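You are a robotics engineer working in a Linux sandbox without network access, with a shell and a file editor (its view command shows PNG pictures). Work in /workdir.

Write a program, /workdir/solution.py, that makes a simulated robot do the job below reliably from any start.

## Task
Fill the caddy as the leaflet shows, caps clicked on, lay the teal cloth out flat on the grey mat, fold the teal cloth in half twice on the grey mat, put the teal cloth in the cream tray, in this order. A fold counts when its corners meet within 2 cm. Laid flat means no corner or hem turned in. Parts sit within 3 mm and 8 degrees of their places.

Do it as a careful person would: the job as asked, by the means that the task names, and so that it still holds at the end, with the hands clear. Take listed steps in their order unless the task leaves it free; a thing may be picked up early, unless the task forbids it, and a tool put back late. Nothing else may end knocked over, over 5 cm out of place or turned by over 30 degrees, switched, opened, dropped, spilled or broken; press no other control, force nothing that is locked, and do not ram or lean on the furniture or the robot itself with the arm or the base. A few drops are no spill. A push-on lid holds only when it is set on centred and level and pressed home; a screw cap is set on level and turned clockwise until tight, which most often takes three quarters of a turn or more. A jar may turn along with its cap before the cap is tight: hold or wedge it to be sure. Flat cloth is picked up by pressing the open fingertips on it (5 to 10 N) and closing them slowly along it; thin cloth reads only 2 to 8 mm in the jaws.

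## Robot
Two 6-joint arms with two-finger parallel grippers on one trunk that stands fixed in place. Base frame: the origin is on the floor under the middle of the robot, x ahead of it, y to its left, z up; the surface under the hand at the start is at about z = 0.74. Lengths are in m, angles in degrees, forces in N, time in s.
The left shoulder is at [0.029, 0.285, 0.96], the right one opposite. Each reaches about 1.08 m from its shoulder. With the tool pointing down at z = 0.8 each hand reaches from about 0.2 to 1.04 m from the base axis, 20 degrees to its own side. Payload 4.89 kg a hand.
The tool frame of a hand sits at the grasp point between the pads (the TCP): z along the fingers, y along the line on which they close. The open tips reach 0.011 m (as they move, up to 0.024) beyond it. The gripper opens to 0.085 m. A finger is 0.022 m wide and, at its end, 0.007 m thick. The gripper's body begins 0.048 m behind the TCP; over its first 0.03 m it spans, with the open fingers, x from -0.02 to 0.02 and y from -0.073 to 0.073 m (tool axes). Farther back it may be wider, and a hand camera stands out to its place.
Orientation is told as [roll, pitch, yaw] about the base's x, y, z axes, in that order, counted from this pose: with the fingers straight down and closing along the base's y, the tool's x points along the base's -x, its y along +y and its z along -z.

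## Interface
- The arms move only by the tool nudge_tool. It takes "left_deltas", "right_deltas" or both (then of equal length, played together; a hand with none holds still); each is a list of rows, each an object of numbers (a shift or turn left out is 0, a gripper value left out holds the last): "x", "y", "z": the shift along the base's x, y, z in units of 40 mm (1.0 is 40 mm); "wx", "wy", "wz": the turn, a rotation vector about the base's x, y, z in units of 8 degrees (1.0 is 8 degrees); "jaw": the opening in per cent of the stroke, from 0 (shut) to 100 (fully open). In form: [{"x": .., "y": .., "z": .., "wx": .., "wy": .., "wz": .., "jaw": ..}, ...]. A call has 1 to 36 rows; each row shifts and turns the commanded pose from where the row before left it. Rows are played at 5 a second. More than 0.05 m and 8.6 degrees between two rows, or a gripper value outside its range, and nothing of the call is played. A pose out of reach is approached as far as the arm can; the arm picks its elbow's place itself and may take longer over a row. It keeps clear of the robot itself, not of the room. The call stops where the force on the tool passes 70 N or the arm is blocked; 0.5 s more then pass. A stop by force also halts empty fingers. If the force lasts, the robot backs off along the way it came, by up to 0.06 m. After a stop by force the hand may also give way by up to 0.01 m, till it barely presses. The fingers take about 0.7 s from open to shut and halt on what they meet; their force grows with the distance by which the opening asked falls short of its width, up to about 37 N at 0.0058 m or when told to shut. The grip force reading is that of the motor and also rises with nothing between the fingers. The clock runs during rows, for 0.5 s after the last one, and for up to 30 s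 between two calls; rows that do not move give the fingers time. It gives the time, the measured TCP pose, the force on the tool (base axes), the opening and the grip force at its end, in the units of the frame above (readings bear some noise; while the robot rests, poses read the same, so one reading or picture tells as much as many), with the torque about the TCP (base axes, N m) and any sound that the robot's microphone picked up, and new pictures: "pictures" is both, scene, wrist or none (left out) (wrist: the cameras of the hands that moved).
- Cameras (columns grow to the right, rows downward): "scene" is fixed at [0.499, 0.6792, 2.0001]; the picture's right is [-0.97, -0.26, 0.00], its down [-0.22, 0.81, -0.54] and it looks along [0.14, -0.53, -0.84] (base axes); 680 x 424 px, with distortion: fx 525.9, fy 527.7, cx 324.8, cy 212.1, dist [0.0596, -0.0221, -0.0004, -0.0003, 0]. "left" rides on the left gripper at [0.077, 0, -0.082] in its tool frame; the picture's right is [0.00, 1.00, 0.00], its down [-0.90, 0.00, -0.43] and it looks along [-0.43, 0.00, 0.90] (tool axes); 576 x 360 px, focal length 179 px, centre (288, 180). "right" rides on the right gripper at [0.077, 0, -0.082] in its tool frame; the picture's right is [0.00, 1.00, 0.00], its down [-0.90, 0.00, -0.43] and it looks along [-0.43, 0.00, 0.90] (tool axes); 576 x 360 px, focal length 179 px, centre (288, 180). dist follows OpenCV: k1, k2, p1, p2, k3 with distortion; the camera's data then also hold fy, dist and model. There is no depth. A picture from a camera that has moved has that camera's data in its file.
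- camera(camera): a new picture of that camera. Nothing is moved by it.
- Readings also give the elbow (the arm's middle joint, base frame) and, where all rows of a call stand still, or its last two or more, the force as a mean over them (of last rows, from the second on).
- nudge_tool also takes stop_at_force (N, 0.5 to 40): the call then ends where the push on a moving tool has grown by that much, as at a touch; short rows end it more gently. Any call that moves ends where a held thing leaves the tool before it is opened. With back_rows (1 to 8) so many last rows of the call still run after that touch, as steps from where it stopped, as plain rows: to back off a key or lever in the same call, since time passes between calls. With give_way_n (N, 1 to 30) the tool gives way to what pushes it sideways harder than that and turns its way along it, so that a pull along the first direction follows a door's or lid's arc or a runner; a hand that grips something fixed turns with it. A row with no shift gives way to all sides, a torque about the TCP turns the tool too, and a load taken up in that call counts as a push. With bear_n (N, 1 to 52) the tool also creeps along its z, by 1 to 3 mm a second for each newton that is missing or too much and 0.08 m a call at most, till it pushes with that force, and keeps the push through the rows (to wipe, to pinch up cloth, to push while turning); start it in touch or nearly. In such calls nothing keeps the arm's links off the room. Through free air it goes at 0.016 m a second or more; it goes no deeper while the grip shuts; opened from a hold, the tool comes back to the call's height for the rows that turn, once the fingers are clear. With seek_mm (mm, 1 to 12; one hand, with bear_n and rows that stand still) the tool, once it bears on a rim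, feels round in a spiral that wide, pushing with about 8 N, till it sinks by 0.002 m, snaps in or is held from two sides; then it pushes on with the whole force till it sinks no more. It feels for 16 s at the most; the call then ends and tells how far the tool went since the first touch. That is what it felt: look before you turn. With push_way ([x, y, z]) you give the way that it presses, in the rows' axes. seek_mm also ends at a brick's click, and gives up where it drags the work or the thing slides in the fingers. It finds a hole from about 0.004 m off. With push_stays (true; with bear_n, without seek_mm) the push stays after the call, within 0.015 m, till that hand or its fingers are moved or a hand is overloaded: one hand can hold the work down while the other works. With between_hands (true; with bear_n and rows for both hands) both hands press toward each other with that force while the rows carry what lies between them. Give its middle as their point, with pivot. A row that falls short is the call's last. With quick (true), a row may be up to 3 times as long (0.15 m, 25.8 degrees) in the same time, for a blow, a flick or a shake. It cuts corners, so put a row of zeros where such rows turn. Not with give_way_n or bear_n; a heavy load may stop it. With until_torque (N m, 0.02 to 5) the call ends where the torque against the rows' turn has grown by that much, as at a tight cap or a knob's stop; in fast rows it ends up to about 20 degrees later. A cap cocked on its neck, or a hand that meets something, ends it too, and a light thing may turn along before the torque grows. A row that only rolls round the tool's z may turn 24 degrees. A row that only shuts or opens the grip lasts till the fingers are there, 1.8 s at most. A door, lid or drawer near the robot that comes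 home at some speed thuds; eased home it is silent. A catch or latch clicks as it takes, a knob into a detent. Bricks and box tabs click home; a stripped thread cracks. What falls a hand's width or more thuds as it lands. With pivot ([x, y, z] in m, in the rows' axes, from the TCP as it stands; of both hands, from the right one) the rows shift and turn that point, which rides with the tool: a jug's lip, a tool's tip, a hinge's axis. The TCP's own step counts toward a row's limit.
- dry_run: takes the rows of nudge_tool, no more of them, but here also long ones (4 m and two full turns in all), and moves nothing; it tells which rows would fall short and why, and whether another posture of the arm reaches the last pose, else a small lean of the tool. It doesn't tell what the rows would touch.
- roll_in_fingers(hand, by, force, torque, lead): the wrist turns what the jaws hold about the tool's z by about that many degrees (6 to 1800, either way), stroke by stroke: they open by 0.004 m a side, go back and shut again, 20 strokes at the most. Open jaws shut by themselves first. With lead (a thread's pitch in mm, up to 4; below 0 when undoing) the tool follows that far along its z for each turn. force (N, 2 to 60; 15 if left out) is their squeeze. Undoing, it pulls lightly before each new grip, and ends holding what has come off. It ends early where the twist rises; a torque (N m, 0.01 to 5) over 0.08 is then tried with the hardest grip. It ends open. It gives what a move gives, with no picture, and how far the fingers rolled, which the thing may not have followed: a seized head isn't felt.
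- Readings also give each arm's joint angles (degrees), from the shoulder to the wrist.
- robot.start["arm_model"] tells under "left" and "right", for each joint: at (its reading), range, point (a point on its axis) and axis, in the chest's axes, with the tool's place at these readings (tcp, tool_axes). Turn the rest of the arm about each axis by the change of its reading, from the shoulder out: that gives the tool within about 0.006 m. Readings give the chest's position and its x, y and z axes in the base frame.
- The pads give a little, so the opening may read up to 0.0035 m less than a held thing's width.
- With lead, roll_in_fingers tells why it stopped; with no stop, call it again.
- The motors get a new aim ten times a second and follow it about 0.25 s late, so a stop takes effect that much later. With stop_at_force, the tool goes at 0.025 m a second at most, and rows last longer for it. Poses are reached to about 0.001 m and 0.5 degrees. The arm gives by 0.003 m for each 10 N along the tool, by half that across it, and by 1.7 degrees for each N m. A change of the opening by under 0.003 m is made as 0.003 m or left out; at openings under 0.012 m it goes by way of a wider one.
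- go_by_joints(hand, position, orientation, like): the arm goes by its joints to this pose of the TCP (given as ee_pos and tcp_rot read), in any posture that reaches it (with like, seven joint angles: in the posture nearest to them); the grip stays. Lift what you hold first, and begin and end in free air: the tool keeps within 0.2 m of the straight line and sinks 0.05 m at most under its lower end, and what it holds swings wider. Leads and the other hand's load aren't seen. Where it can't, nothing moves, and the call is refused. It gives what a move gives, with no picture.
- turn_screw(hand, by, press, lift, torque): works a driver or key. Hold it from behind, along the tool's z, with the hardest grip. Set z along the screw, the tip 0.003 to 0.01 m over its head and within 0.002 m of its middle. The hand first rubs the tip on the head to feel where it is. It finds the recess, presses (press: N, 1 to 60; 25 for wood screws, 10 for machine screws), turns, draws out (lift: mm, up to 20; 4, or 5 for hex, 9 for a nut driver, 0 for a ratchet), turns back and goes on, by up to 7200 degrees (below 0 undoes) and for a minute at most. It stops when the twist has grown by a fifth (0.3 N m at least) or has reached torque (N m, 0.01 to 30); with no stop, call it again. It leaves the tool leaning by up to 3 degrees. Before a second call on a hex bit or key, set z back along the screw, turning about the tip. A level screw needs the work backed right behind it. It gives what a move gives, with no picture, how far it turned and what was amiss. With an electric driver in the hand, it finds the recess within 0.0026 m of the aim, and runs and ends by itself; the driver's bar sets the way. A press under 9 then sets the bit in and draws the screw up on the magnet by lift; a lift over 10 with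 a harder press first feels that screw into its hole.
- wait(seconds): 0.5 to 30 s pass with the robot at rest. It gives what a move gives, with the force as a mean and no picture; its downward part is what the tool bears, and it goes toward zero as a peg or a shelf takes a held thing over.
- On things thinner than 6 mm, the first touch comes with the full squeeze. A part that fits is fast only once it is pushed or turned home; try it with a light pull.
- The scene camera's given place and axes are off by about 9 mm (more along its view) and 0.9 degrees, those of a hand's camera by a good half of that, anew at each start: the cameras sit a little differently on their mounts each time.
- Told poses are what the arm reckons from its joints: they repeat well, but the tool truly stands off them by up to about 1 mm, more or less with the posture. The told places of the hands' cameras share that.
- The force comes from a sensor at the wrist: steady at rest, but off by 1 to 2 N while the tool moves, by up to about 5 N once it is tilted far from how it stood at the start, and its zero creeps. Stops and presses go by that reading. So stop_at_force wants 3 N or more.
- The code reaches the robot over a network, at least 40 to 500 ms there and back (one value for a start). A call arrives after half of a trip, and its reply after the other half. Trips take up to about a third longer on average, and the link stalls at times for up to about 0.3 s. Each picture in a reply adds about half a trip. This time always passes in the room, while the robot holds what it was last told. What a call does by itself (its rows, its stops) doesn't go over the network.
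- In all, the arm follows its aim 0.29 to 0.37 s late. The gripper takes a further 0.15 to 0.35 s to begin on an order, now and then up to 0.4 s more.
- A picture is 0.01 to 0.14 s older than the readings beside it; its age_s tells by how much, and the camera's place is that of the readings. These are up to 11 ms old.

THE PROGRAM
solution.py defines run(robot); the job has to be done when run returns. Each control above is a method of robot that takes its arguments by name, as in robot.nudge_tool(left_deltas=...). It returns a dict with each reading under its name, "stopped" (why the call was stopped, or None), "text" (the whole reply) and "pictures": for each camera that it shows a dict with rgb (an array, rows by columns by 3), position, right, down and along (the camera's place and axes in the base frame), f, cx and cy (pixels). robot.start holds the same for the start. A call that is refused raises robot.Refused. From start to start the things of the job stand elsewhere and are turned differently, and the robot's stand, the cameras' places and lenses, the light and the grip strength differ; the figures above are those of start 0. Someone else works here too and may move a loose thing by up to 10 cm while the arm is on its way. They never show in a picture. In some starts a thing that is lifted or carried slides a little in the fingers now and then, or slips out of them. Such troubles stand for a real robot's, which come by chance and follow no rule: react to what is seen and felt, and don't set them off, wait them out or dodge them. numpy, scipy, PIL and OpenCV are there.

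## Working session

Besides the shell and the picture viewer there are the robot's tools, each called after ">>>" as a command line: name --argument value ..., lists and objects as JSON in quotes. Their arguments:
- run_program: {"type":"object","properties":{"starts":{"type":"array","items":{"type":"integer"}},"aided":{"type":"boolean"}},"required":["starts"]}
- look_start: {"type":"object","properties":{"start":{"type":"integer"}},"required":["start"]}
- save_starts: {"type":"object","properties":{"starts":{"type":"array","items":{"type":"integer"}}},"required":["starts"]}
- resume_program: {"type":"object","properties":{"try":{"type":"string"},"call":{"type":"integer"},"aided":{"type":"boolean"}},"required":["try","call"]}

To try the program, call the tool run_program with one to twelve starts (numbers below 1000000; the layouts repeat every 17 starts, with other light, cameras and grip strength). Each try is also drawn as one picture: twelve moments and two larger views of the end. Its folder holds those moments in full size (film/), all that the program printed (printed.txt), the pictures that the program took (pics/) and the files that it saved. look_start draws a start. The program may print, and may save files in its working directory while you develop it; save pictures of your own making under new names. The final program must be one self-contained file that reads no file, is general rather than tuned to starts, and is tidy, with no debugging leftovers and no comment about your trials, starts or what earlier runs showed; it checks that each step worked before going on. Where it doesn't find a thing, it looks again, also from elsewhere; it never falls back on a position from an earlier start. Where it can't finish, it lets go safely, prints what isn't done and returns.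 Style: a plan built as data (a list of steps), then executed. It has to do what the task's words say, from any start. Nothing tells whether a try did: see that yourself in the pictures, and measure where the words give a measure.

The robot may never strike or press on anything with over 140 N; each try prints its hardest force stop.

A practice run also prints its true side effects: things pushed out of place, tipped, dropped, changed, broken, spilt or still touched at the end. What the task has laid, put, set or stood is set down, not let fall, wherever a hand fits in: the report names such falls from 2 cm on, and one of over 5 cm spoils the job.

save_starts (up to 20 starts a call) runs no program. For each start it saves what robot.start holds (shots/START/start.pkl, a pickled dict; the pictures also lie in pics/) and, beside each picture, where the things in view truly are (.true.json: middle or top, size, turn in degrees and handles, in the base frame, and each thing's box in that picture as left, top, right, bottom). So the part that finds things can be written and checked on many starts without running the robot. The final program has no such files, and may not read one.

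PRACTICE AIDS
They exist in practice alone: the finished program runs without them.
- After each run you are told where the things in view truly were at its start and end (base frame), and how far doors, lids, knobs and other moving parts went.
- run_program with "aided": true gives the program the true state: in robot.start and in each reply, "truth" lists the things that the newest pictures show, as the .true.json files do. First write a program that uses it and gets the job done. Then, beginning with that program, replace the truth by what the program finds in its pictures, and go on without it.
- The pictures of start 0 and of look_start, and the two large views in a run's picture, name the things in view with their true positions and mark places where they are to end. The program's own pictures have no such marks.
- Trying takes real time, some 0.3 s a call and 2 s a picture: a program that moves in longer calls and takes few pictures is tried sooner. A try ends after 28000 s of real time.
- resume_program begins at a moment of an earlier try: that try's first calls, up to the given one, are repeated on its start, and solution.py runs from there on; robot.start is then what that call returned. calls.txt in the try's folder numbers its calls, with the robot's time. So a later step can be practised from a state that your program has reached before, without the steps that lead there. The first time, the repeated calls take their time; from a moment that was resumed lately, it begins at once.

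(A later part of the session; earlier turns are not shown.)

View /workdir/v/a.png

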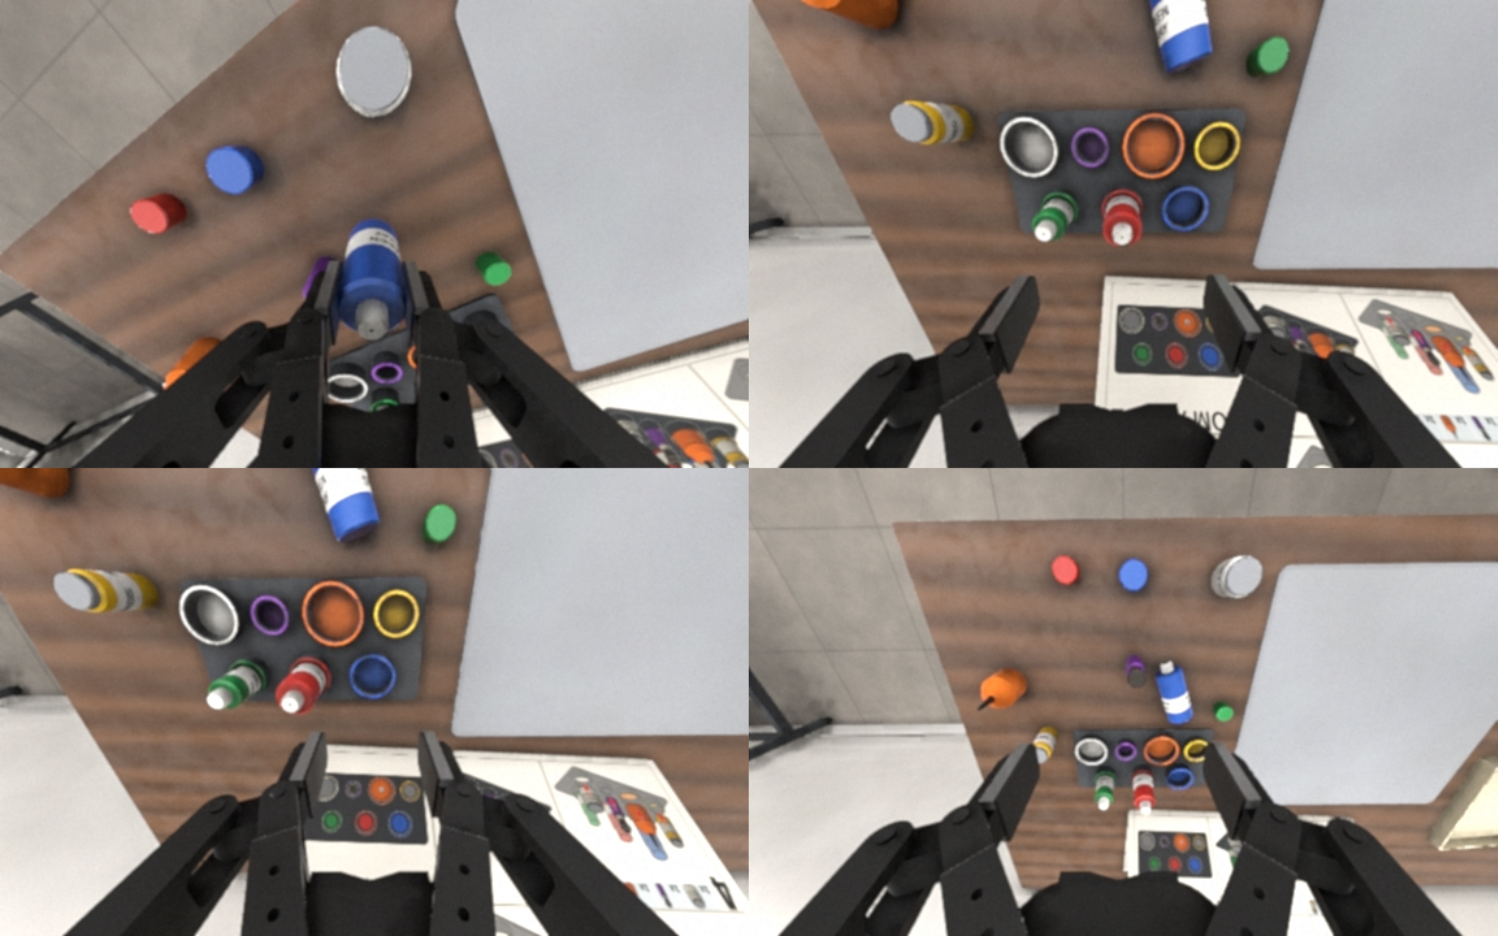

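```bash
cd /workdir; wc -l dev/*.py; cat mk.sh; cat dev/a_geom.py dev/b_view.py dev/c_rig.py
```

```text
   116 dev/a_geom.py
   242 dev/b_view.py
   120 dev/c_rig.py
   223 dev/d_parts.py
    66 dev/devlog.py
    18 dev/e1.py
    23 dev/e2.py
    84 dev/e_room.py
   382 dev/f_caddy.py
   127 dev/g_cloth.py
   170 dev/h_handle.py
   338 dev/i_spread.py
   218 dev/j_fold.py
    81 dev/k_tray.py
    64 dev/l_plan.py
    56 dev/lib0.py
    20 dev/x_all.py
    56 dev/x_c1.py
    24 dev/x_c2.py
    28 dev/x_c3.py
    36 dev/x_c4.py
    22 dev/x_c5.py
    15 dev/x_c6.py
    10 dev/x_c7.py
     9 dev/x_caddy.py
    18 dev/x_cal.py
    28 dev/x_d1.py
    27 dev/x_f1.py
    16 dev/x_f2.py
    13 dev/x_f3.py
     5 dev/x_f4.py
     5 dev/x_f5.py
     4 dev/x_f6.py
    11 dev/x_force.py
    58 dev/x_g1.py
    19 dev/x_g2.py
    63 dev/x_h1.py
    38 dev/x_h2.py
    31 dev/x_i1.py
    29 dev/x_i2.py
    52 dev/x_j1.py
     1 dev/x_none.py
    11 dev/x_p1.py
    20 dev/x_s1.py
     9 dev/x_s2.py
    95 dev/x_util.py
  3101 total
#!/bin/bash
# usage: mk.sh main-file...   (development build with logging)
cd /workdir; cat dev/[a-m]_*.py > lib.py; cat lib.py "$@" dev/devlog.py > solution.py; python3 -m py_compile solution.py
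printf 'def note(*a): print(*a)\ndef keep(n,i): cv2.imwrite("/workdir/v/k_"+n+".png",i)\n' >> lib.py
"""Fills the cleaning caddy, then spreads the teal cloth, folds it twice and puts it in the tray."""
from collections import namedtuple

import cv2
import numpy as np
from scipy import ndimage, sparse
from scipy.optimize import least_squares
from scipy.sparse.csgraph import dijkstra
from scipy.spatial.transform import Rotation

HANDS = ("left", "right")
OTHER = {"left": "right", "right": "left"}
SIDE = {"left": 1.0, "right": -1.0}
UP = np.array([0.0, 0.0, 1.0])
DOWNWARD = [0, 0, -1]
FINGERS_DOWN = np.diag([-1.0, 1.0, -1.0])
STROKE = 0.085

TABLE_Z = 0.74
MAT_SIDE, MAT_Z = 0.38, TABLE_Z + 0.002
TRAY_SIDE, TRAY_RIM_Z = 0.21, TABLE_Z + 0.022


class Failed(Exception):
    """A step can't be finished."""


# ---------------------------------------------------------------- geometry

def unit(v):
    return np.asarray(v, float) / max(np.linalg.norm(v), 1e-12)


def dist(a, b):
    return float(np.linalg.norm(np.subtract(a, b)))


def at(xy, z):
    return np.array([xy[0], xy[1], z], float)


def heading(degrees):
    return np.array([np.cos(np.radians(degrees)), np.sin(np.radians(degrees))])


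def frame(degrees):
    return np.column_stack([heading(degrees), heading(degrees + 90)])


def bearing(v):
    return float(np.degrees(np.arctan2(v[1], v[0])))


def wrap(degrees, period=360.0):
    return (degrees + period / 2) % period - period / 2


def across(v):
    return np.array([-v[1], v[0]])


def turn(rotvec_degrees):
    return Rotation.from_rotvec(rotvec_degrees, degrees=True).as_matrix()


def rotvec(matrix):
    return Rotation.from_matrix(matrix).as_rotvec(degrees=True)


def down(yaw=0.0, lean=(0.0, 0.0)):
    """Tool axes with the fingers down; lean is the way they point off plumb, its length in degrees."""
    return turn([lean[1], -lean[0], 0.0]) @ turn(yaw * UP) @ FINGERS_DOWN


def tip_reach(gap):
    """How far the finger tips stand beyond the TCP at this opening."""
    link = 0.0572
    return 0.024 - link + np.sqrt(link ** 2 - (gap / 2 - 0.005) ** 2)


class ArmModel:
    """Kinematics of one arm, to tell beforehand which poses it reaches."""

    def __init__(self, model, chest_position, chest_axes):
        chest = np.array(chest_axes, float).T
        self.used = [i for i, axis in enumerate(model["axis"]) if np.any(axis)]
        self.zero = np.array(model["at"])[self.used]
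        self.range = np.array(model["range"])[self.used]
        self.points = np.array(model["point"])[self.used] @ chest.T + chest_position
        self.axes = np.array(model["axis"])[self.used] @ chest.T
        self.tcp = chest @ model["tcp"] + chest_position
        self.tool = chest @ np.array(model["tool_axes"]).T

    def forward(self, joints):
        rotation, shift, axes, points = np.eye(3), np.zeros(3), [], []
        for step, axis, point in zip(turn(self.axes * (joints - self.zero)[:, None]), self.axes, self.points):
            axes.append(rotation @ axis)
            points.append(rotation @ point + shift)
            shift = shift + rotation @ (point - step @ point)
            rotation = rotation @ step
        return rotation @ self.tcp + shift, rotation @ self.tool, np.array(axes), np.array(points)

    def solve(self, position, axes, joints):
        """Joint angles for the pose, near the given ones; None if it is out of easy reach."""
        for _ in range(40):
            tcp, tool, joint_axes, points = self.forward(joints)
            error = np.r_[position - tcp, 0.3 * np.radians(rotvec(axes @ tool.T))]
            if np.linalg.norm(error) < 3e-4:
                within = np.all((joints > self.range[:, 0] + 3) & (joints < self.range[:, 1] - 3))
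                return joints if within and joints[2] > 16 and 20 < joints[4] < 160 else None
            jacobian = np.vstack([np.cross(joint_axes, tcp - points).T, 0.3 * joint_axes.T])
            step = np.degrees(np.linalg.solve(jacobian.T @ jacobian + 1e-4 * np.eye(6), jacobian.T @ error))
            joints = joints + step * min(1.0, 20 / np.abs(step).max())
        return None


# ---------------------------------------------------------------- pictures

MAT_GREY = np.array([160.0, 162.0, 166.0])
# Hue, half its range, and the saturation from which it counts.
HUES = {"red": (0, 12, 0.5), "orange": (24, 12, 0.58), "yellow": (50, 15, 0.48), "green": (128, 32, 0.3),
        "teal": (183, 13, 0.26), "blue": (222, 20, 0.36), "purple": (278, 32, 0.3)}


def ramp(value, zero, one):
    return np.clip((value - zero) / (one - zero), 0, 1)


def disc(radius):
    y, x = np.mgrid[-int(radius):int(radius) + 1, -int(radius):int(radius) + 1]
    return (np.hypot(x, y) <= radius).astype(np.uint8)


class Camera:
    """What has been learnt of a camera: how it really sits on its mount, and its colour cast."""

    def __init__(self):
        self.mount = np.zeros(6)
        self.gain = np.ones(3)


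class View:
    """One picture, with the means to go between its pixels and the base frame."""

    def __init__(self, picture, camera, gap=None):
        self.raw = np.asarray(picture["rgb"], np.float32)
        self.camera = camera
        self.told_axes = Rotation.from_matrix(
            np.column_stack([picture["right"], picture["down"], picture["along"]])).as_matrix()
        self.told_origin = np.array(picture["position"], float)
        self.focal = np.array([picture["f"], picture.get("fy", picture["f"])])
        self.centre = np.array([picture["cx"], picture["cy"]]) - 0.5
        self.radial = np.asarray(picture.get("dist", np.zeros(5)))[:2]
        self.gap = gap
        self.clear = np.ones(self.raw.shape[:2], np.float32)
        self.refresh()

    def refresh(self):
        self.axes, self.origin = self.pose(self.camera.mount)
        self.rgb = self.raw * self.camera.gain.astype(np.float32)
        self.colours = {}
        if self.gap is not None:
            self.hide_gripper(self.gap)

    def pose(self, mount):
        return self.told_axes @ turn(mount[3:]), self.told_origin + self.told_axes @ mount[:3]

    def hide_gripper(self, gap):
        """Marks the pixels that a hand's own gripper may cover."""
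        to_camera = np.array([[0.0, 1.0, 0.0], [-0.903, 0.0, -0.43], [-0.43, 0.0, 0.903]])
        half, tip, mount = gap / 2, tip_reach(gap), self.camera.mount
        boxes = [((-0.022, 0.022), (-0.04, 0.04), (-0.075, -0.046))]
        for s in (-1, 1):
            boxes.append(((-0.011, 0.011), (s * half, s * (half + 0.007)), (tip - 0.04, tip - 0.003)))
            boxes.append(((-0.008, 0.008), (s * half, s * (half + 0.014)), (tip - 0.04, tip - 0.012)))
            boxes.append(((-0.014, 0.014), (s * 0.7 * half, s * (half + 0.028)), (-0.06, tip - 0.041)))
        covered = np.zeros(self.raw.shape[:2], np.uint8)
        for box in boxes:
            corners = np.array(np.meshgrid(*box)).reshape(3, -1).T
            q = ((corners - [0.077, 0.0, -0.082]) @ to_camera.T - mount[:3]) @ turn(mount[3:])
            pixels = q[:, :2] / q[:, 2:] * self.focal + self.centre
            cv2.fillConvexPoly(covered, cv2.convexHull(np.round(pixels).astype(np.int32)), 1)
        self.clear = 1 - cv2.dilate(covered, disc(3 if mount.any() else 18)).astype(np.float32)

    def colour(self, name):
        """How surely each pixel has this colour, from 0 to 1."""
        if name not in self.colours:
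            hue, saturation, value = cv2.split(cv2.cvtColor(cv2.GaussianBlur(self.rgb, (0, 0), 0.5), cv2.COLOR_RGB2HSV))
            if name == "pale":
                likeness = ramp(saturation, 0.26, 0.14) * ramp(value, 70, 100)
            elif name == "wood":
                likeness = ramp(np.abs(wrap(hue - 18)), 25, 15) * ramp(saturation, 0.18, 0.26) * ramp(value, 35, 55)
            elif name == "cream":
                likeness = ramp(np.abs(wrap(hue - 46)), 22, 14) * ramp(saturation, 0.04, 0.09) * ramp(value, 55, 85)
            elif name == "edge":
                likeness = ramp(cv2.morphologyEx(np.log(value * (1 - saturation) + 10), cv2.MORPH_GRADIENT, disc(1)), 0.04, 0.2)
            else:
                middle, width, least = HUES[name]
                likeness = (ramp(np.abs(wrap(hue - middle)), 1.3 * width, 0.7 * width)
                            * ramp(saturation, least - 0.09, least + 0.09) * ramp(saturation * value, 8, 20))
            self.colours[name] = likeness.astype(np.float32)
        return self.colours[name]

    def project(self, points, mount=None):
        axes, origin = (self.axes, self.origin) if mount is None else self.pose(mount)
        q = (np.asarray(points) - origin) @ axes
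        flat = q[..., :2] / np.maximum(q[..., 2:], 1e-4)
        r2 = np.minimum((flat ** 2).sum(-1, keepdims=True), 1.5)
        return flat * (1 + self.radial[0] * r2 + self.radial[1] * r2 ** 2) * self.focal + self.centre

    def rays(self, pixels, mount=None):
        axes = self.axes if mount is None else self.pose(mount)[0]
        flat = (np.asarray(pixels, float) - self.centre) / self.focal
        r2 = (flat ** 2).sum(-1, keepdims=True)
        flat = flat / (1 + self.radial[0] * r2 + self.radial[1] * r2 ** 2)
        return np.concatenate([flat, np.ones_like(r2)], -1) @ axes.T

    def on_plane(self, pixels, z, mount=None):
        origin = self.origin if mount is None else self.pose(mount)[1]
        rays = self.rays(pixels, mount)
        return (origin + rays * (z - origin[2]) / np.minimum(rays[..., 2:], -1e-6))[..., :2]

    def sample(self, pixels, image=None):
        """The image (the colours, if none is given) at these pixels; zero outside the picture."""
        image = self.rgb if image is None else image
        flat = np.clip(pixels, -9, 9999).reshape(-1, 2).astype(np.float32)
        padded = np.pad(flat, ((0, -len(flat) % 1024), (0, 0))).reshape(-1, 1024, 2)
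        values = cv2.remap(image, padded, None, cv2.INTER_LINEAR)
        return values.reshape(-1, *image.shape[2:])[:len(flat)].reshape(pixels.shape[:-1] + image.shape[2:])

    def sees(self, pixels):
        return self.sample(pixels, self.clear) > 0.99


class Grid:
    """A rectangle of the table as a raster: rows run along x, columns along y."""

    def __init__(self, low, high, cell):
        self.low, self.cell = np.array(low, float), cell
        self.xy = np.stack(np.meshgrid(np.arange(low[0], high[0], cell), np.arange(low[1], high[1], cell),
                                       indexing="ij"), -1)

    def pixels(self, view, z):
        return view.project(lifted(self.xy, z))

    def best(self, score):
        return self.xy[np.unravel_index(np.argmax(score), score.shape)].copy()

    def index(self, xy):
        return (np.asarray(xy) - self.low) / self.cell

    def read(self, image, xy):
        return ndimage.map_coordinates(np.asarray(image, np.float32), np.moveaxis(self.index(xy), -1, 0), order=1)


def lifted(xy, z):
    return np.concatenate([xy, np.broadcast_to(z, xy.shape[:-1])[..., None]], -1)


def square_outline(centre, yaw, side, count, margin):
    """Points along the four sides of a square, and the outward direction at each."""
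    normals = np.repeat([heading(yaw + 90 * k) for k in range(4)], count, 0)
    along = np.tile(np.linspace(-1, 1, count) * (side / 2 - margin), 4)[:, None]
    return centre + normals * side / 2 + along * normals[:, ::-1] * [-1, 1], normals


def square_search(grid, image, side, band):
    """Centre, yaw and contrast of the square that is highest in the image just inside its edge, against outside."""
    reach = int(0.75 * side / grid.cell) + int(band / grid.cell) + 1
    offsets = np.stack(np.mgrid[-reach:reach + 1, -reach:reach + 1], -1) * grid.cell
    found = []
    for yaw in np.arange(-45, 45, 3.0):
        edge = np.maximum(np.abs(offsets @ heading(yaw)), np.abs(offsets @ heading(yaw + 90))) - side / 2
        inside, outside = (edge < 0) & (edge > -band), (edge > 0) & (edge < band)
        kernel = (inside / inside.sum() - outside / outside.sum()).astype(np.float32)
        score = cv2.filter2D(image.astype(np.float32), -1, kernel, borderType=cv2.BORDER_CONSTANT)
        found.append((score.max(), yaw, grid.best(score)))
    contrast, yaw, centre = max(found, key=lambda f: f[0])
    return centre, yaw, contrast


def edge_pixels(view, image, points, normals, reach):
    """Where the image falls most steeply on the way outward through each point: pixels, and by how much it falls."""
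    start = view.project(points)
    way = view.project(points + normals * 1e-3) - start
    span = np.clip(np.linalg.norm(way, axis=-1, keepdims=True) * reach / 1e-3, 2.0, 25.0)
    way = way / np.maximum(np.linalg.norm(way, axis=-1, keepdims=True), 1e-9)
    pixels = start[:, None] + (np.linspace(-1, 1, 41) * span)[..., None] * way[:, None]
    fall = view.sample(pixels - 0.8 * way[:, None], image) - view.sample(pixels + 0.8 * way[:, None], image)
    top = fall.max(1, keepdims=True)
    peak = np.argmax(fall, 1)
    close = np.abs(np.arange(41) - peak[:, None]) * span / 20 < 1.8
    weight = np.clip(fall - 0.6 * top, 0, None) * close + 1e-9
    found = (pixels * weight[..., None]).sum(1) / weight.sum(1, keepdims=True)
    seen = view.sees(found - 3 * way) & view.sees(found + 3 * way) & (peak > 0) & (peak < 40)
    return found, np.where(seen, top[:, 0], 0.0), way


def warmth(rgb):
    return (rgb[..., 0] - rgb[..., 2]) / (rgb[..., 0] + rgb[..., 2] + 10)


Square = namedtuple("Square", "centre yaw")


def find_mat(views):
    """The grey mat, roughly: a square of its size that is paler and cooler than the wood around it."""
    grid = Grid((0.1, -0.9), (1.4, 0.9), 0.005)
    total, count = 0.0, 0.0
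    for view in views:
        pixels = grid.pixels(view, MAT_Z)
        rgb, seen = view.sample(pixels), view.sees(pixels)
        wood = np.clip((warmth(rgb) - 0.08) / 0.08, 0, 1)
        pale = np.clip((rgb.min(-1) - 90) / 30, 0, 1) * (1 - wood)
        total, count = total + (pale - wood) * seen, count + seen
    centre, yaw, contrast = square_search(grid, total / np.maximum(count, 1), MAT_SIDE, 0.025)
    return Square(centre, yaw) if contrast > 0.7 else None


def calibrate(camera, views, mat):
    """Fits the camera's mount and the mat's place to the mat's edges in several views; None if they don't agree."""
    values = np.r_[camera.mount, mat.centre, mat.yaw, MAT_SIDE]
    spread = np.r_[[0.006] * 3, [0.8] * 3]
    for reach, tolerance in ((0.03, 3.0), (0.012, 0.7), (0.004, 0.3), (0.003, 0.2)):
        points, normals = square_outline(values[6:8], values[8], values[9], 60, 0.025)
        sides, edges = np.repeat(np.arange(4), 60), []
        for view in views:
            found, fall, way = edge_pixels(view, view.rgb[..., 2].copy(), lifted(points, MAT_Z), lifted(normals, 0), reach)
            inner, outer = view.sample(found - 3 * way), view.sample(found + 3 * way)
            good = (fall > 20) & (warmth(outer) - warmth(inner) > 0.1) & (inner.min(1) > 90)
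            size = np.linalg.norm(view.on_plane(found + way, MAT_Z) - view.on_plane(found, MAT_Z), axis=1)
            edges.append((view, found[good], sides[good], size[good]))

        def misfit(v):
            outward = np.array([heading(v[8] + 90 * k) for k in range(4)])
            off = [(((view.on_plane(found, MAT_Z, v[:6]) - v[6:8]) * outward[side]).sum(1) - v[9] / 2) / size
                   for view, found, side, size in edges]
            return np.concatenate(off + [0.2 * v[:6] / spread, 0.2 * (v[6:8] - mat.centre) / 0.03,
                                         [0.2 * (v[9] - MAT_SIDE) / 0.001]])

        fit = least_squares(misfit, values, loss="cauchy", f_scale=tolerance, x_scale=np.r_[spread, 0.01, 0.01, 1, 0.01])
        values = fit.x
        camera.mount = values[:6]
        for view in views:
            view.refresh()
    seen = np.bincount(np.concatenate([side for _, _, side, _ in edges]), minlength=4)
    if np.sum(np.abs(fit.fun) < 0.4) < 80 * len(views) or seen.min() < 20:
        camera.mount = np.zeros(6)
        return None
    inside = lifted(square_outline(values[6:8], values[8], 0.6 * MAT_SIDE, 30, 0)[0], MAT_Z)
    greys = np.vstack([v.sample(v.project(inside), v.raw)[v.sees(v.project(inside))] for v in views])
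    camera.gain = MAT_GREY / np.median(greys, 0)
    for view in views:
        view.refresh()
    calibrate.fit = fit  #DEV
    return Square(values[6:8], values[8])


# ---------------------------------------------------------------- moving the arms

Pose = namedtuple("Pose", "position axes gap", defaults=(None, None))
ROW_SHIFT, ROW_TURN, MOST_ROWS = 0.04, 8.0, 36


class Rig:
    """The robot, driven by absolute poses."""

    def __init__(self, robot):
        self.robot = robot
        self.reply = robot.start
        self.snaps = 0
        self.cameras = {name: Camera() for name in HANDS + ("scene",)}
        self.models = {hand: ArmModel(robot.start["arm_model"][hand], robot.start["chest position"],
                                      robot.start["chest axes"]) for hand in HANDS}

    def position(self, hand):
        return np.array(self.reply[hand + "_ee_pos"], float)

    def axes(self, hand):
        return Rotation.from_euler("xyz", self.reply[hand + "_tcp_rot"], degrees=True).as_matrix() @ FINGERS_DOWN

    def gap(self, hand):
        return self.reply[hand + "_finger_gap"]

    def force(self, hand):
        return np.array(self.reply.get(hand + "_mean force", self.reply[hand + "_contact_force"]), float)

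    def reaches(self, hand, position, axes):
        model = self.models[hand]
        return model.solve(np.asarray(position), axes, model.zero) is not None

    def leaning(self, hand, positions, axes, level=False):
        """The axes, leant away from the shoulder no more than it takes to reach all the positions.

        With level, both finger tips stay equally high."""
        positions = np.atleast_2d(positions)
        hinge = at(-across(unit(positions.mean(0)[:2] - self.models[hand].points[0, :2])), 0)
        if level:
            hinge = axes[:, 1] * np.sign(hinge @ axes[:, 1])
        for degrees in range(0, 56, 5):
            leant = turn(hinge * degrees) @ axes
            if all(self.reaches(hand, p, leant) for p in positions):
                return leant
        return self.leaning(hand, positions, axes) if level else leant

    def yaw(self, hand):
        return wrap(bearing(self.axes(hand)[:, 1]) - 90)

    def rows(self, paths, step, still):
        """Rows that take each hand through its poses; the hands pass their n-th poses together."""
        now = {hand: Pose(self.position(hand), self.axes(hand), self.gap(hand)) for hand in paths}
        rows = {hand: [] for hand in paths}
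        for k in range(max(map(len, paths.values()))):
            legs = {}
            for hand, path in paths.items():
                goal, here = path[min(k, len(path) - 1)], now[hand]
                now[hand] = Pose(*(old if new is None else new for old, new in zip(here, goal)))
                legs[hand] = (now[hand].position - here.position, self.twist(here.axes, now[hand].axes), goal.gap)
            count = max(1, *(int(np.ceil(max(np.linalg.norm(shift) / step, np.linalg.norm(twist) / ROW_TURN) - 1e-6))
                             for shift, twist, _ in legs.values()))
            for hand, (shift, twist, gap) in legs.items():
                row = dict(zip(("x", "y", "z", "wx", "wy", "wz"),
                               (np.r_[shift / ROW_SHIFT, twist / ROW_TURN] / count).tolist()))
                if gap is not None:
                    row["jaw"] = float(np.clip(100 * gap / STROKE, 0, 100))
                rows[hand] += [dict(row) for _ in range(count)]
        return {hand: rows[hand] + [{} for _ in range(still)] for hand in paths}

    @staticmethod
    def twist(start, goal):
        """The turn between two tool attitudes that doesn't pass the end of the wrist's range."""
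        vector = rotvec(goal @ start.T)
        change = bearing(-goal[:, 0]) - bearing(-start[:, 0])
        if abs(change) > 170 and change * vector[2] < 0 and np.linalg.norm(vector) > 90:
            return vector - 360 * unit(vector)
        return vector

    def play(self, rows, **options):
        count = len(next(iter(rows.values())))
        for first in range(0, count, MOST_ROWS):
            part = {hand + "_deltas": own[first:first + MOST_ROWS] for hand, own in rows.items()}
            self.reply = self.robot.nudge_tool(**part, **options)
            self.snaps += any(sound in str(self.reply.get("heard")) for sound in ("snap", "click"))
            if self.reply["stopped"] or "out of reach" in self.reply["text"]:
                return False
        return True

    def move(self, step=ROW_SHIFT, still=0, options=None, **paths):
        """Moves hands through poses (one or a list each); False if the robot stopped on the way."""
        paths = {hand: [path] if isinstance(path, Pose) else path for hand, path in paths.items()}
        return self.play(self.rows(paths, step, still), **(options or {}))

    def go(self, hand, *poses, step=ROW_SHIFT, still=0, **options):
        return self.move(step, still, options, **{hand: list(poses)})

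    def felt_leave(self):
        return "left the tool" in (self.reply["stopped"] or "")

    def shift(self, step=ROW_SHIFT, still=0, **poses):
        """Moves hands to one pose each, also past a stop for something that left the fingers."""
        for _ in range(4):
            arrived = self.move(step, still, **poses)
            if arrived or not self.felt_leave():
                return arrived
        return False

    def set_gap(self, **gaps):
        rows = {hand: [{"jaw": float(np.clip(100 * gap / STROKE, 0, 100))}] for hand, gap in gaps.items()}
        if not self.play(rows):
            self.play(rows)

    def view(self, name, picture):
        return View(picture, self.cameras[name], self.gap(name) if name in HANDS else None)

    def look(self, name):
        return self.view(name, self.robot.camera(camera=name)["pictures"][name])
```

```bash
cd /workdir; cat dev/d_parts.py
```

```text
# ---------------------------------------------------------------- finding the caddy and its parts

# A part is round. Its bands run from the top down, in mm: (colour, upper height, radius, lower height, radius).
# grip is the height at which the finger tips take it, socket the colour of its place in the caddy,
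# and match how well its drawing must fit there to tell it from the empty place.
Part = namedtuple("Part", "name socket match radius height grip bands")


def part(name, socket, match, grip, *bands):
    return Part(name, socket, match, max(max(b[2], b[4]) for b in bands) / 1000, bands[0][1] / 1000, grip / 1000, bands)


def bottle(name, colour, radius, height):
    return part(name, colour, 0.68, height - 38, ("pale", height, 7, height - 13, 7),
                (colour, height - 13, radius - 3, height - 15.5, radius), (colour, height - 15.5, radius, 36, radius),
                ("pale", 36, radius, 15, radius), (colour, 15, radius, 0, radius))


def cap(colour, radius):
    return part(colour + " cap", colour, 0.82, 4, (colour, 20, radius, 0, radius))


BOTTLES = {"green": bottle("lens polish bottle", "green", 13, 65), "red": bottle("alcohol bottle", "red", 15, 73),
           "blue": bottle("screen spray bottle", "blue", 17, 83)}
CAPS = {"green": cap("green", 11), "red": cap("red", 13), "blue": cap("blue", 15)}
TOOLS = [
    part("putty pot", "pale", 0.77, 22, ("pale", 42, 16, 35, 16), ("pale", 35, 16, 32, 19), ("pale", 32, 19, 0, 19)),
    part("air blower", "orange", 0.85, 23, (None, 82, 2, 54, 4), ("orange", 54, 11, 40, 21), ("orange", 40, 21, 0, 21)),
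    part("swab tube", "yellow", 0.55, 28, ("pale", 54, 11.5, 47, 11.5), ("yellow", 47, 11.5, 44, 14),
         ("yellow", 44, 14, 37, 14), ("pale", 37, 14, 16, 14), ("yellow", 16, 14, 0, 14)),
    part("lens brush", "purple", 0.72, 24, (None, 69, 8, 62, 10), (None, 62, 10, 41, 8), ("purple", 41, 9.5, 38.5, 11),
         ("purple", 38.5, 11, 0, 11))]
PARTS = [*BOTTLES.values(), *CAPS.values(), *TOOLS]

# Sockets by colour: the place in the caddy's own axes and the radius of the coloured rim.
SOCKETS = {"pale": (-0.028, -0.079, 0.0225), "purple": (-0.028, -0.027, 0.0145), "orange": (-0.028, 0.027, 0.0245),
           "yellow": (-0.028, 0.081, 0.0175), "green": (0.028, -0.06, 0.0165), "red": (0.028, 0.0, 0.0185),
           "blue": (0.028, 0.06, 0.0205)}
CADDY_HALF = np.array([0.058, 0.108])
RIM_Z, SOCKET_FLOOR_Z = TABLE_Z + 0.02, TABLE_Z + 0.0045


class Caddy(namedtuple("Caddy", "centre yaw")):
    def socket(self, colour):
        x, y, _ = SOCKETS[colour]
        return self.centre + x * heading(self.yaw) + y * heading(self.yaw + 90)

    def covers(self, xy, margin=0.0):
        local = (xy - self.centre) @ frame(self.yaw)
        return np.all(np.abs(local) < CADDY_HALF + margin, -1)


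def overhead(views, grid, colour, z, favour=0):
    """A colour's likeness on the level z, averaged over the views that see each cell; favour is that of near ones."""
    total, count = 0.0, 0.0
    for view in views:
        pixels = grid.pixels(view, z)
        weight = view.sees(pixels) / np.linalg.norm(lifted(grid.xy, z) - view.origin, axis=-1) ** favour
        total, count = total + view.sample(pixels, view.colour(colour)) * weight, count + weight
    return (total / np.maximum(count, 1e-9)).astype(np.float32)


def ring_mean(image, grid, inner, outer):
    reach = int(outer / grid.cell) + 1
    radius = np.hypot(*np.mgrid[-reach:reach + 1, -reach:reach + 1]) * grid.cell
    kernel = ((radius >= inner) & (radius <= outer)).astype(np.float32)
    return cv2.filter2D(image, -1, kernel / kernel.sum(), borderType=cv2.BORDER_CONSTANT)


def find_table(views, mat):
    """The outline of the table top: the rectangle around the wood that joins the mat."""
    grid = Grid(mat.centre - [0.6, 1.0], mat.centre + [0.6, 1.0], 0.005)
    wood = cv2.morphologyEx((overhead(views, grid, "wood", TABLE_Z) > 0.5).astype(np.uint8), cv2.MORPH_OPEN, disc(2))
    labels, _ = ndimage.label(wood | (np.abs(grid.xy - mat.centre).max(-1) < MAT_SIDE / 2 + 0.02))
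    top = (labels == labels[tuple(grid.index(mat.centre).astype(int))]) & (wood > 0)
    local = (grid.xy[top] - mat.centre) @ frame(mat.yaw)
    return Table(mat, *np.percentile(local, [0.2, 99.8], axis=0))


class Table(namedtuple("Table", "mat low high")):
    def covers(self, xy, margin=0.0):
        local = (xy - self.mat.centre) @ frame(self.mat.yaw)
        return np.all((local > self.low - margin) & (local < self.high + margin), -1)


def find_caddy(views, grid):
    """The caddy, roughly: where the rims of all colours stand in their pattern."""
    rims = {}
    for colour, (_, _, radius) in SOCKETS.items():
        image = overhead(views, grid, colour, RIM_Z)
        rims[colour] = (ring_mean(image, grid, radius - 0.003, radius + 0.002)
                        - ring_mean(image, grid, radius + 0.004, radius + 0.008))
    found = []
    for yaw in np.arange(-180, 180, 3.0):
        origin = Caddy(np.zeros(2), yaw)
        score = sum(ndimage.shift(rim, -np.round(origin.socket(colour) / grid.cell), order=0)
                    for colour, rim in rims.items()) / len(rims)
        found.append((score.max(), yaw, grid.best(score)))
    score, yaw, centre = max(found, key=lambda f: f[0])
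    find_caddy.score = score  #DEV
    return Caddy(centre, yaw) if score > 0.13 else None


def fit_caddy(view, caddy):
    """The caddy's exact place from the rims in a close view; None if they aren't about where they were."""
    angles = np.arange(0, 360, 7.5)
    spokes = np.column_stack([np.cos(np.radians(angles)), np.sin(np.radians(angles))])
    bright = view.rgb.max(2)
    values = np.r_[caddy.centre, caddy.yaw]
    for reach, tolerance in ((0.007, 0.0015), (0.003, 0.0005), (0.0025, 0.0003)):
        now, steps, marks = Caddy(values[:2], values[2]), np.linspace(-reach, reach, 29), {}
        for colour, (_, _, radius) in SOCKETS.items():
            def pixels(offset):
                points = now.socket(colour) + spokes[:, None] * (radius + steps + offset)[:, None]
                return view.project(lifted(points, RIM_Z))
            middle = pixels(0)
            ridge = view.sample(middle, bright) - np.maximum(*(view.sample(pixels(o), bright) for o in (-0.003, 0.003)))
            ridge = ridge * (view.sample(middle, view.colour(colour)) > 0.3) * view.sees(middle)
            weight = np.clip(ridge - 0.5 * ridge.max(1, keepdims=True), 0, None) + 1e-9
            points = now.socket(colour) + spokes * (radius + weight @ steps / weight.sum(1))[:, None]
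            marks[colour] = points[ridge.max(1) > 15]

        def misfit(v):
            return np.concatenate([np.linalg.norm(points - Caddy(v[:2], v[2]).socket(colour), axis=1) - SOCKETS[colour][2]
                                   for colour, points in marks.items()])

        if sum(map(len, marks.values())) < 40:
            return None
        fit = least_squares(misfit, values, loss="cauchy", f_scale=tolerance, x_scale=[0.001, 0.001, 1])
        values = fit.x
    fit_caddy.fit = fit; fit_caddy.marks = marks  #DEV
    return Caddy(values[:2], values[2]) if np.sum(np.abs(fit.fun) < 0.0007) >= 45 else None


def draw_part(view, thing, foot):
    """How the part would look standing there: the picture's window, its colours in it, and the rim around it."""
    box = np.array(np.meshgrid([-1, 1], [-1, 1], [0, 1])).reshape(3, -1).T
    corners = view.project(foot + box * [thing.radius + 0.007, thing.radius + 0.007, thing.height])
    low, high = np.floor(corners.min(0)).astype(int), np.ceil(corners.max(0)).astype(int)
    if np.any(high - low > 260):
        return None
    fine = (np.stack(np.meshgrid(np.arange(2 * (high[0] - low[0])), np.arange(2 * (high[1] - low[1]))), -1) - 0.5) / 2
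    rays = view.rays(low + fine)
    slope = (rays[..., :2] / np.minimum(rays[..., 2:], -1e-3)).astype(np.float32)
    free, nearest, layers = np.ones(fine.shape[:2], bool), np.inf, {}
    for colour, top, top_radius, bottom, bottom_radius in thing.bands:
        gap = np.inf
        for share in np.linspace(0, 1, int(top - bottom) // 2 + 2):
            z = foot[2] + (top + share * (bottom - top)) / 1000
            offset = slope * np.float32(z - view.origin[2]) + (view.origin[:2] - foot[:2]).astype(np.float32)
            gap = np.minimum(gap, np.hypot(offset[..., 0], offset[..., 1])
                             - np.float32(top_radius + share * (bottom_radius - top_radius)) / 1000)
        if colour:
            layers[colour] = layers.get(colour, False) | (free & (gap < 0))
        free, nearest = free & (gap >= 0), np.minimum(nearest, gap)

    def shrink(mask):
        return cv2.resize(mask.astype(np.float32), tuple(high - low), interpolation=cv2.INTER_AREA)

    return low, {colour: shrink(mask) for colour, mask in layers.items()}, shrink(nearest < 0.005)


def match_part(view, thing, foot, reach):
    """Shifts the part's drawing by up to reach pixels to where it fits best: the new foot and the fit, 0 to 1."""
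    drawn = draw_part(view, thing, foot)
    if drawn is None:
        return foot, None
    low, layers, near = drawn
    window = np.stack(np.meshgrid(np.arange(-reach, near.shape[1] + reach), np.arange(-reach, near.shape[0] + reach)), -1)
    seen = view.sample(window + low, view.clear)
    body = sum(layers.values())
    if body.sum() < 12 or cv2.matchTemplate(seen, body, cv2.TM_CCORR)[reach, reach] < 0.6 * body.sum():
        return foot, None
    score, weights = 0.0, 0.0
    for colour, layer in layers.items():
        image = view.sample(window + low, view.colour(colour)) * seen
        region = near if colour != "pale" or len(layers) == 1 else body
        weight = np.sqrt(layer.sum()) * (0.7 if colour == "pale" else 1.0)
        both = cv2.matchTemplate(image, layer, cv2.TM_CCORR)
        either = cv2.matchTemplate(image, region, cv2.TM_CCORR) + cv2.matchTemplate(seen, layer, cv2.TM_CCORR)
        score, weights = score + weight * 2 * both / (either + 1), weights + weight
    score = score / weights
    if list(layers) == ["pale"]:
        outline = cv2.morphologyEx(body, cv2.MORPH_GRADIENT, disc(1))
        edges = view.sample(window + low, view.colour("edge"))
        score = score * (0.3 + 0.7 * cv2.matchTemplate(edges, outline, cv2.TM_CCORR) / outline.sum())
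    row, column = np.unravel_index(np.argmax(score), score.shape)
    shift = np.array([column, row], float) - reach
    for axis, line, k in ((0, score[row], column), (1, score[:, column], row)):
        if 0 < k < 2 * reach:
            shift[axis] += 0.5 * (line[k - 1] - line[k + 1]) / min(line[k - 1] - 2 * line[k] + line[k + 1], -1e-9)
    level = foot + 0.7 * thing.height * UP
    return at(view.on_plane(view.project(level) + shift, level[2]), foot[2]), float(score.max())


def fit_part(view, thing, foot, reach=8):
    for pixels in (reach, 2, 1):
        foot, quality = match_part(view, thing, foot, pixels)
        if quality is None:
            return foot, 0.0
    return foot, quality


def find_part(views, grid, thing, allowed):
    """The place, among the allowed cells, that looks most like the part standing on the table, and how much so."""
    coloured = [band for band in thing.bands if band[0]]
    score = 0.0
    for colour in dict.fromkeys(band[0] for band in coloured):
        _, top, _, _, radius = next(band for band in coloured if band[0] == colour)
        image = overhead(views, grid, colour, TABLE_Z + top / 1000)
        score = score + (ring_mean(image, grid, 0, radius / 1000)
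                         - 0.7 * ring_mean(image, grid, radius / 1000 + 0.004, radius / 1000 + 0.01))
    score, found = score * allowed, []
    for _ in range(4):
        xy = grid.best(score)
        score[np.linalg.norm(grid.xy - xy, axis=-1) < 0.015] = 0
        fits = [fit for fit in (match_part(view, thing, at(xy, TABLE_Z), 3) for view in views) if fit[1] is not None]
        if fits:
            quality = np.array([q for _, q in fits])
            found.append((quality.sum() / (len(fits) + 0.15), np.median([foot[:2] for foot, _ in fits], 0)))
    return max(found, key=lambda f: f[0])[::-1] if found else (None, 0.0)
```

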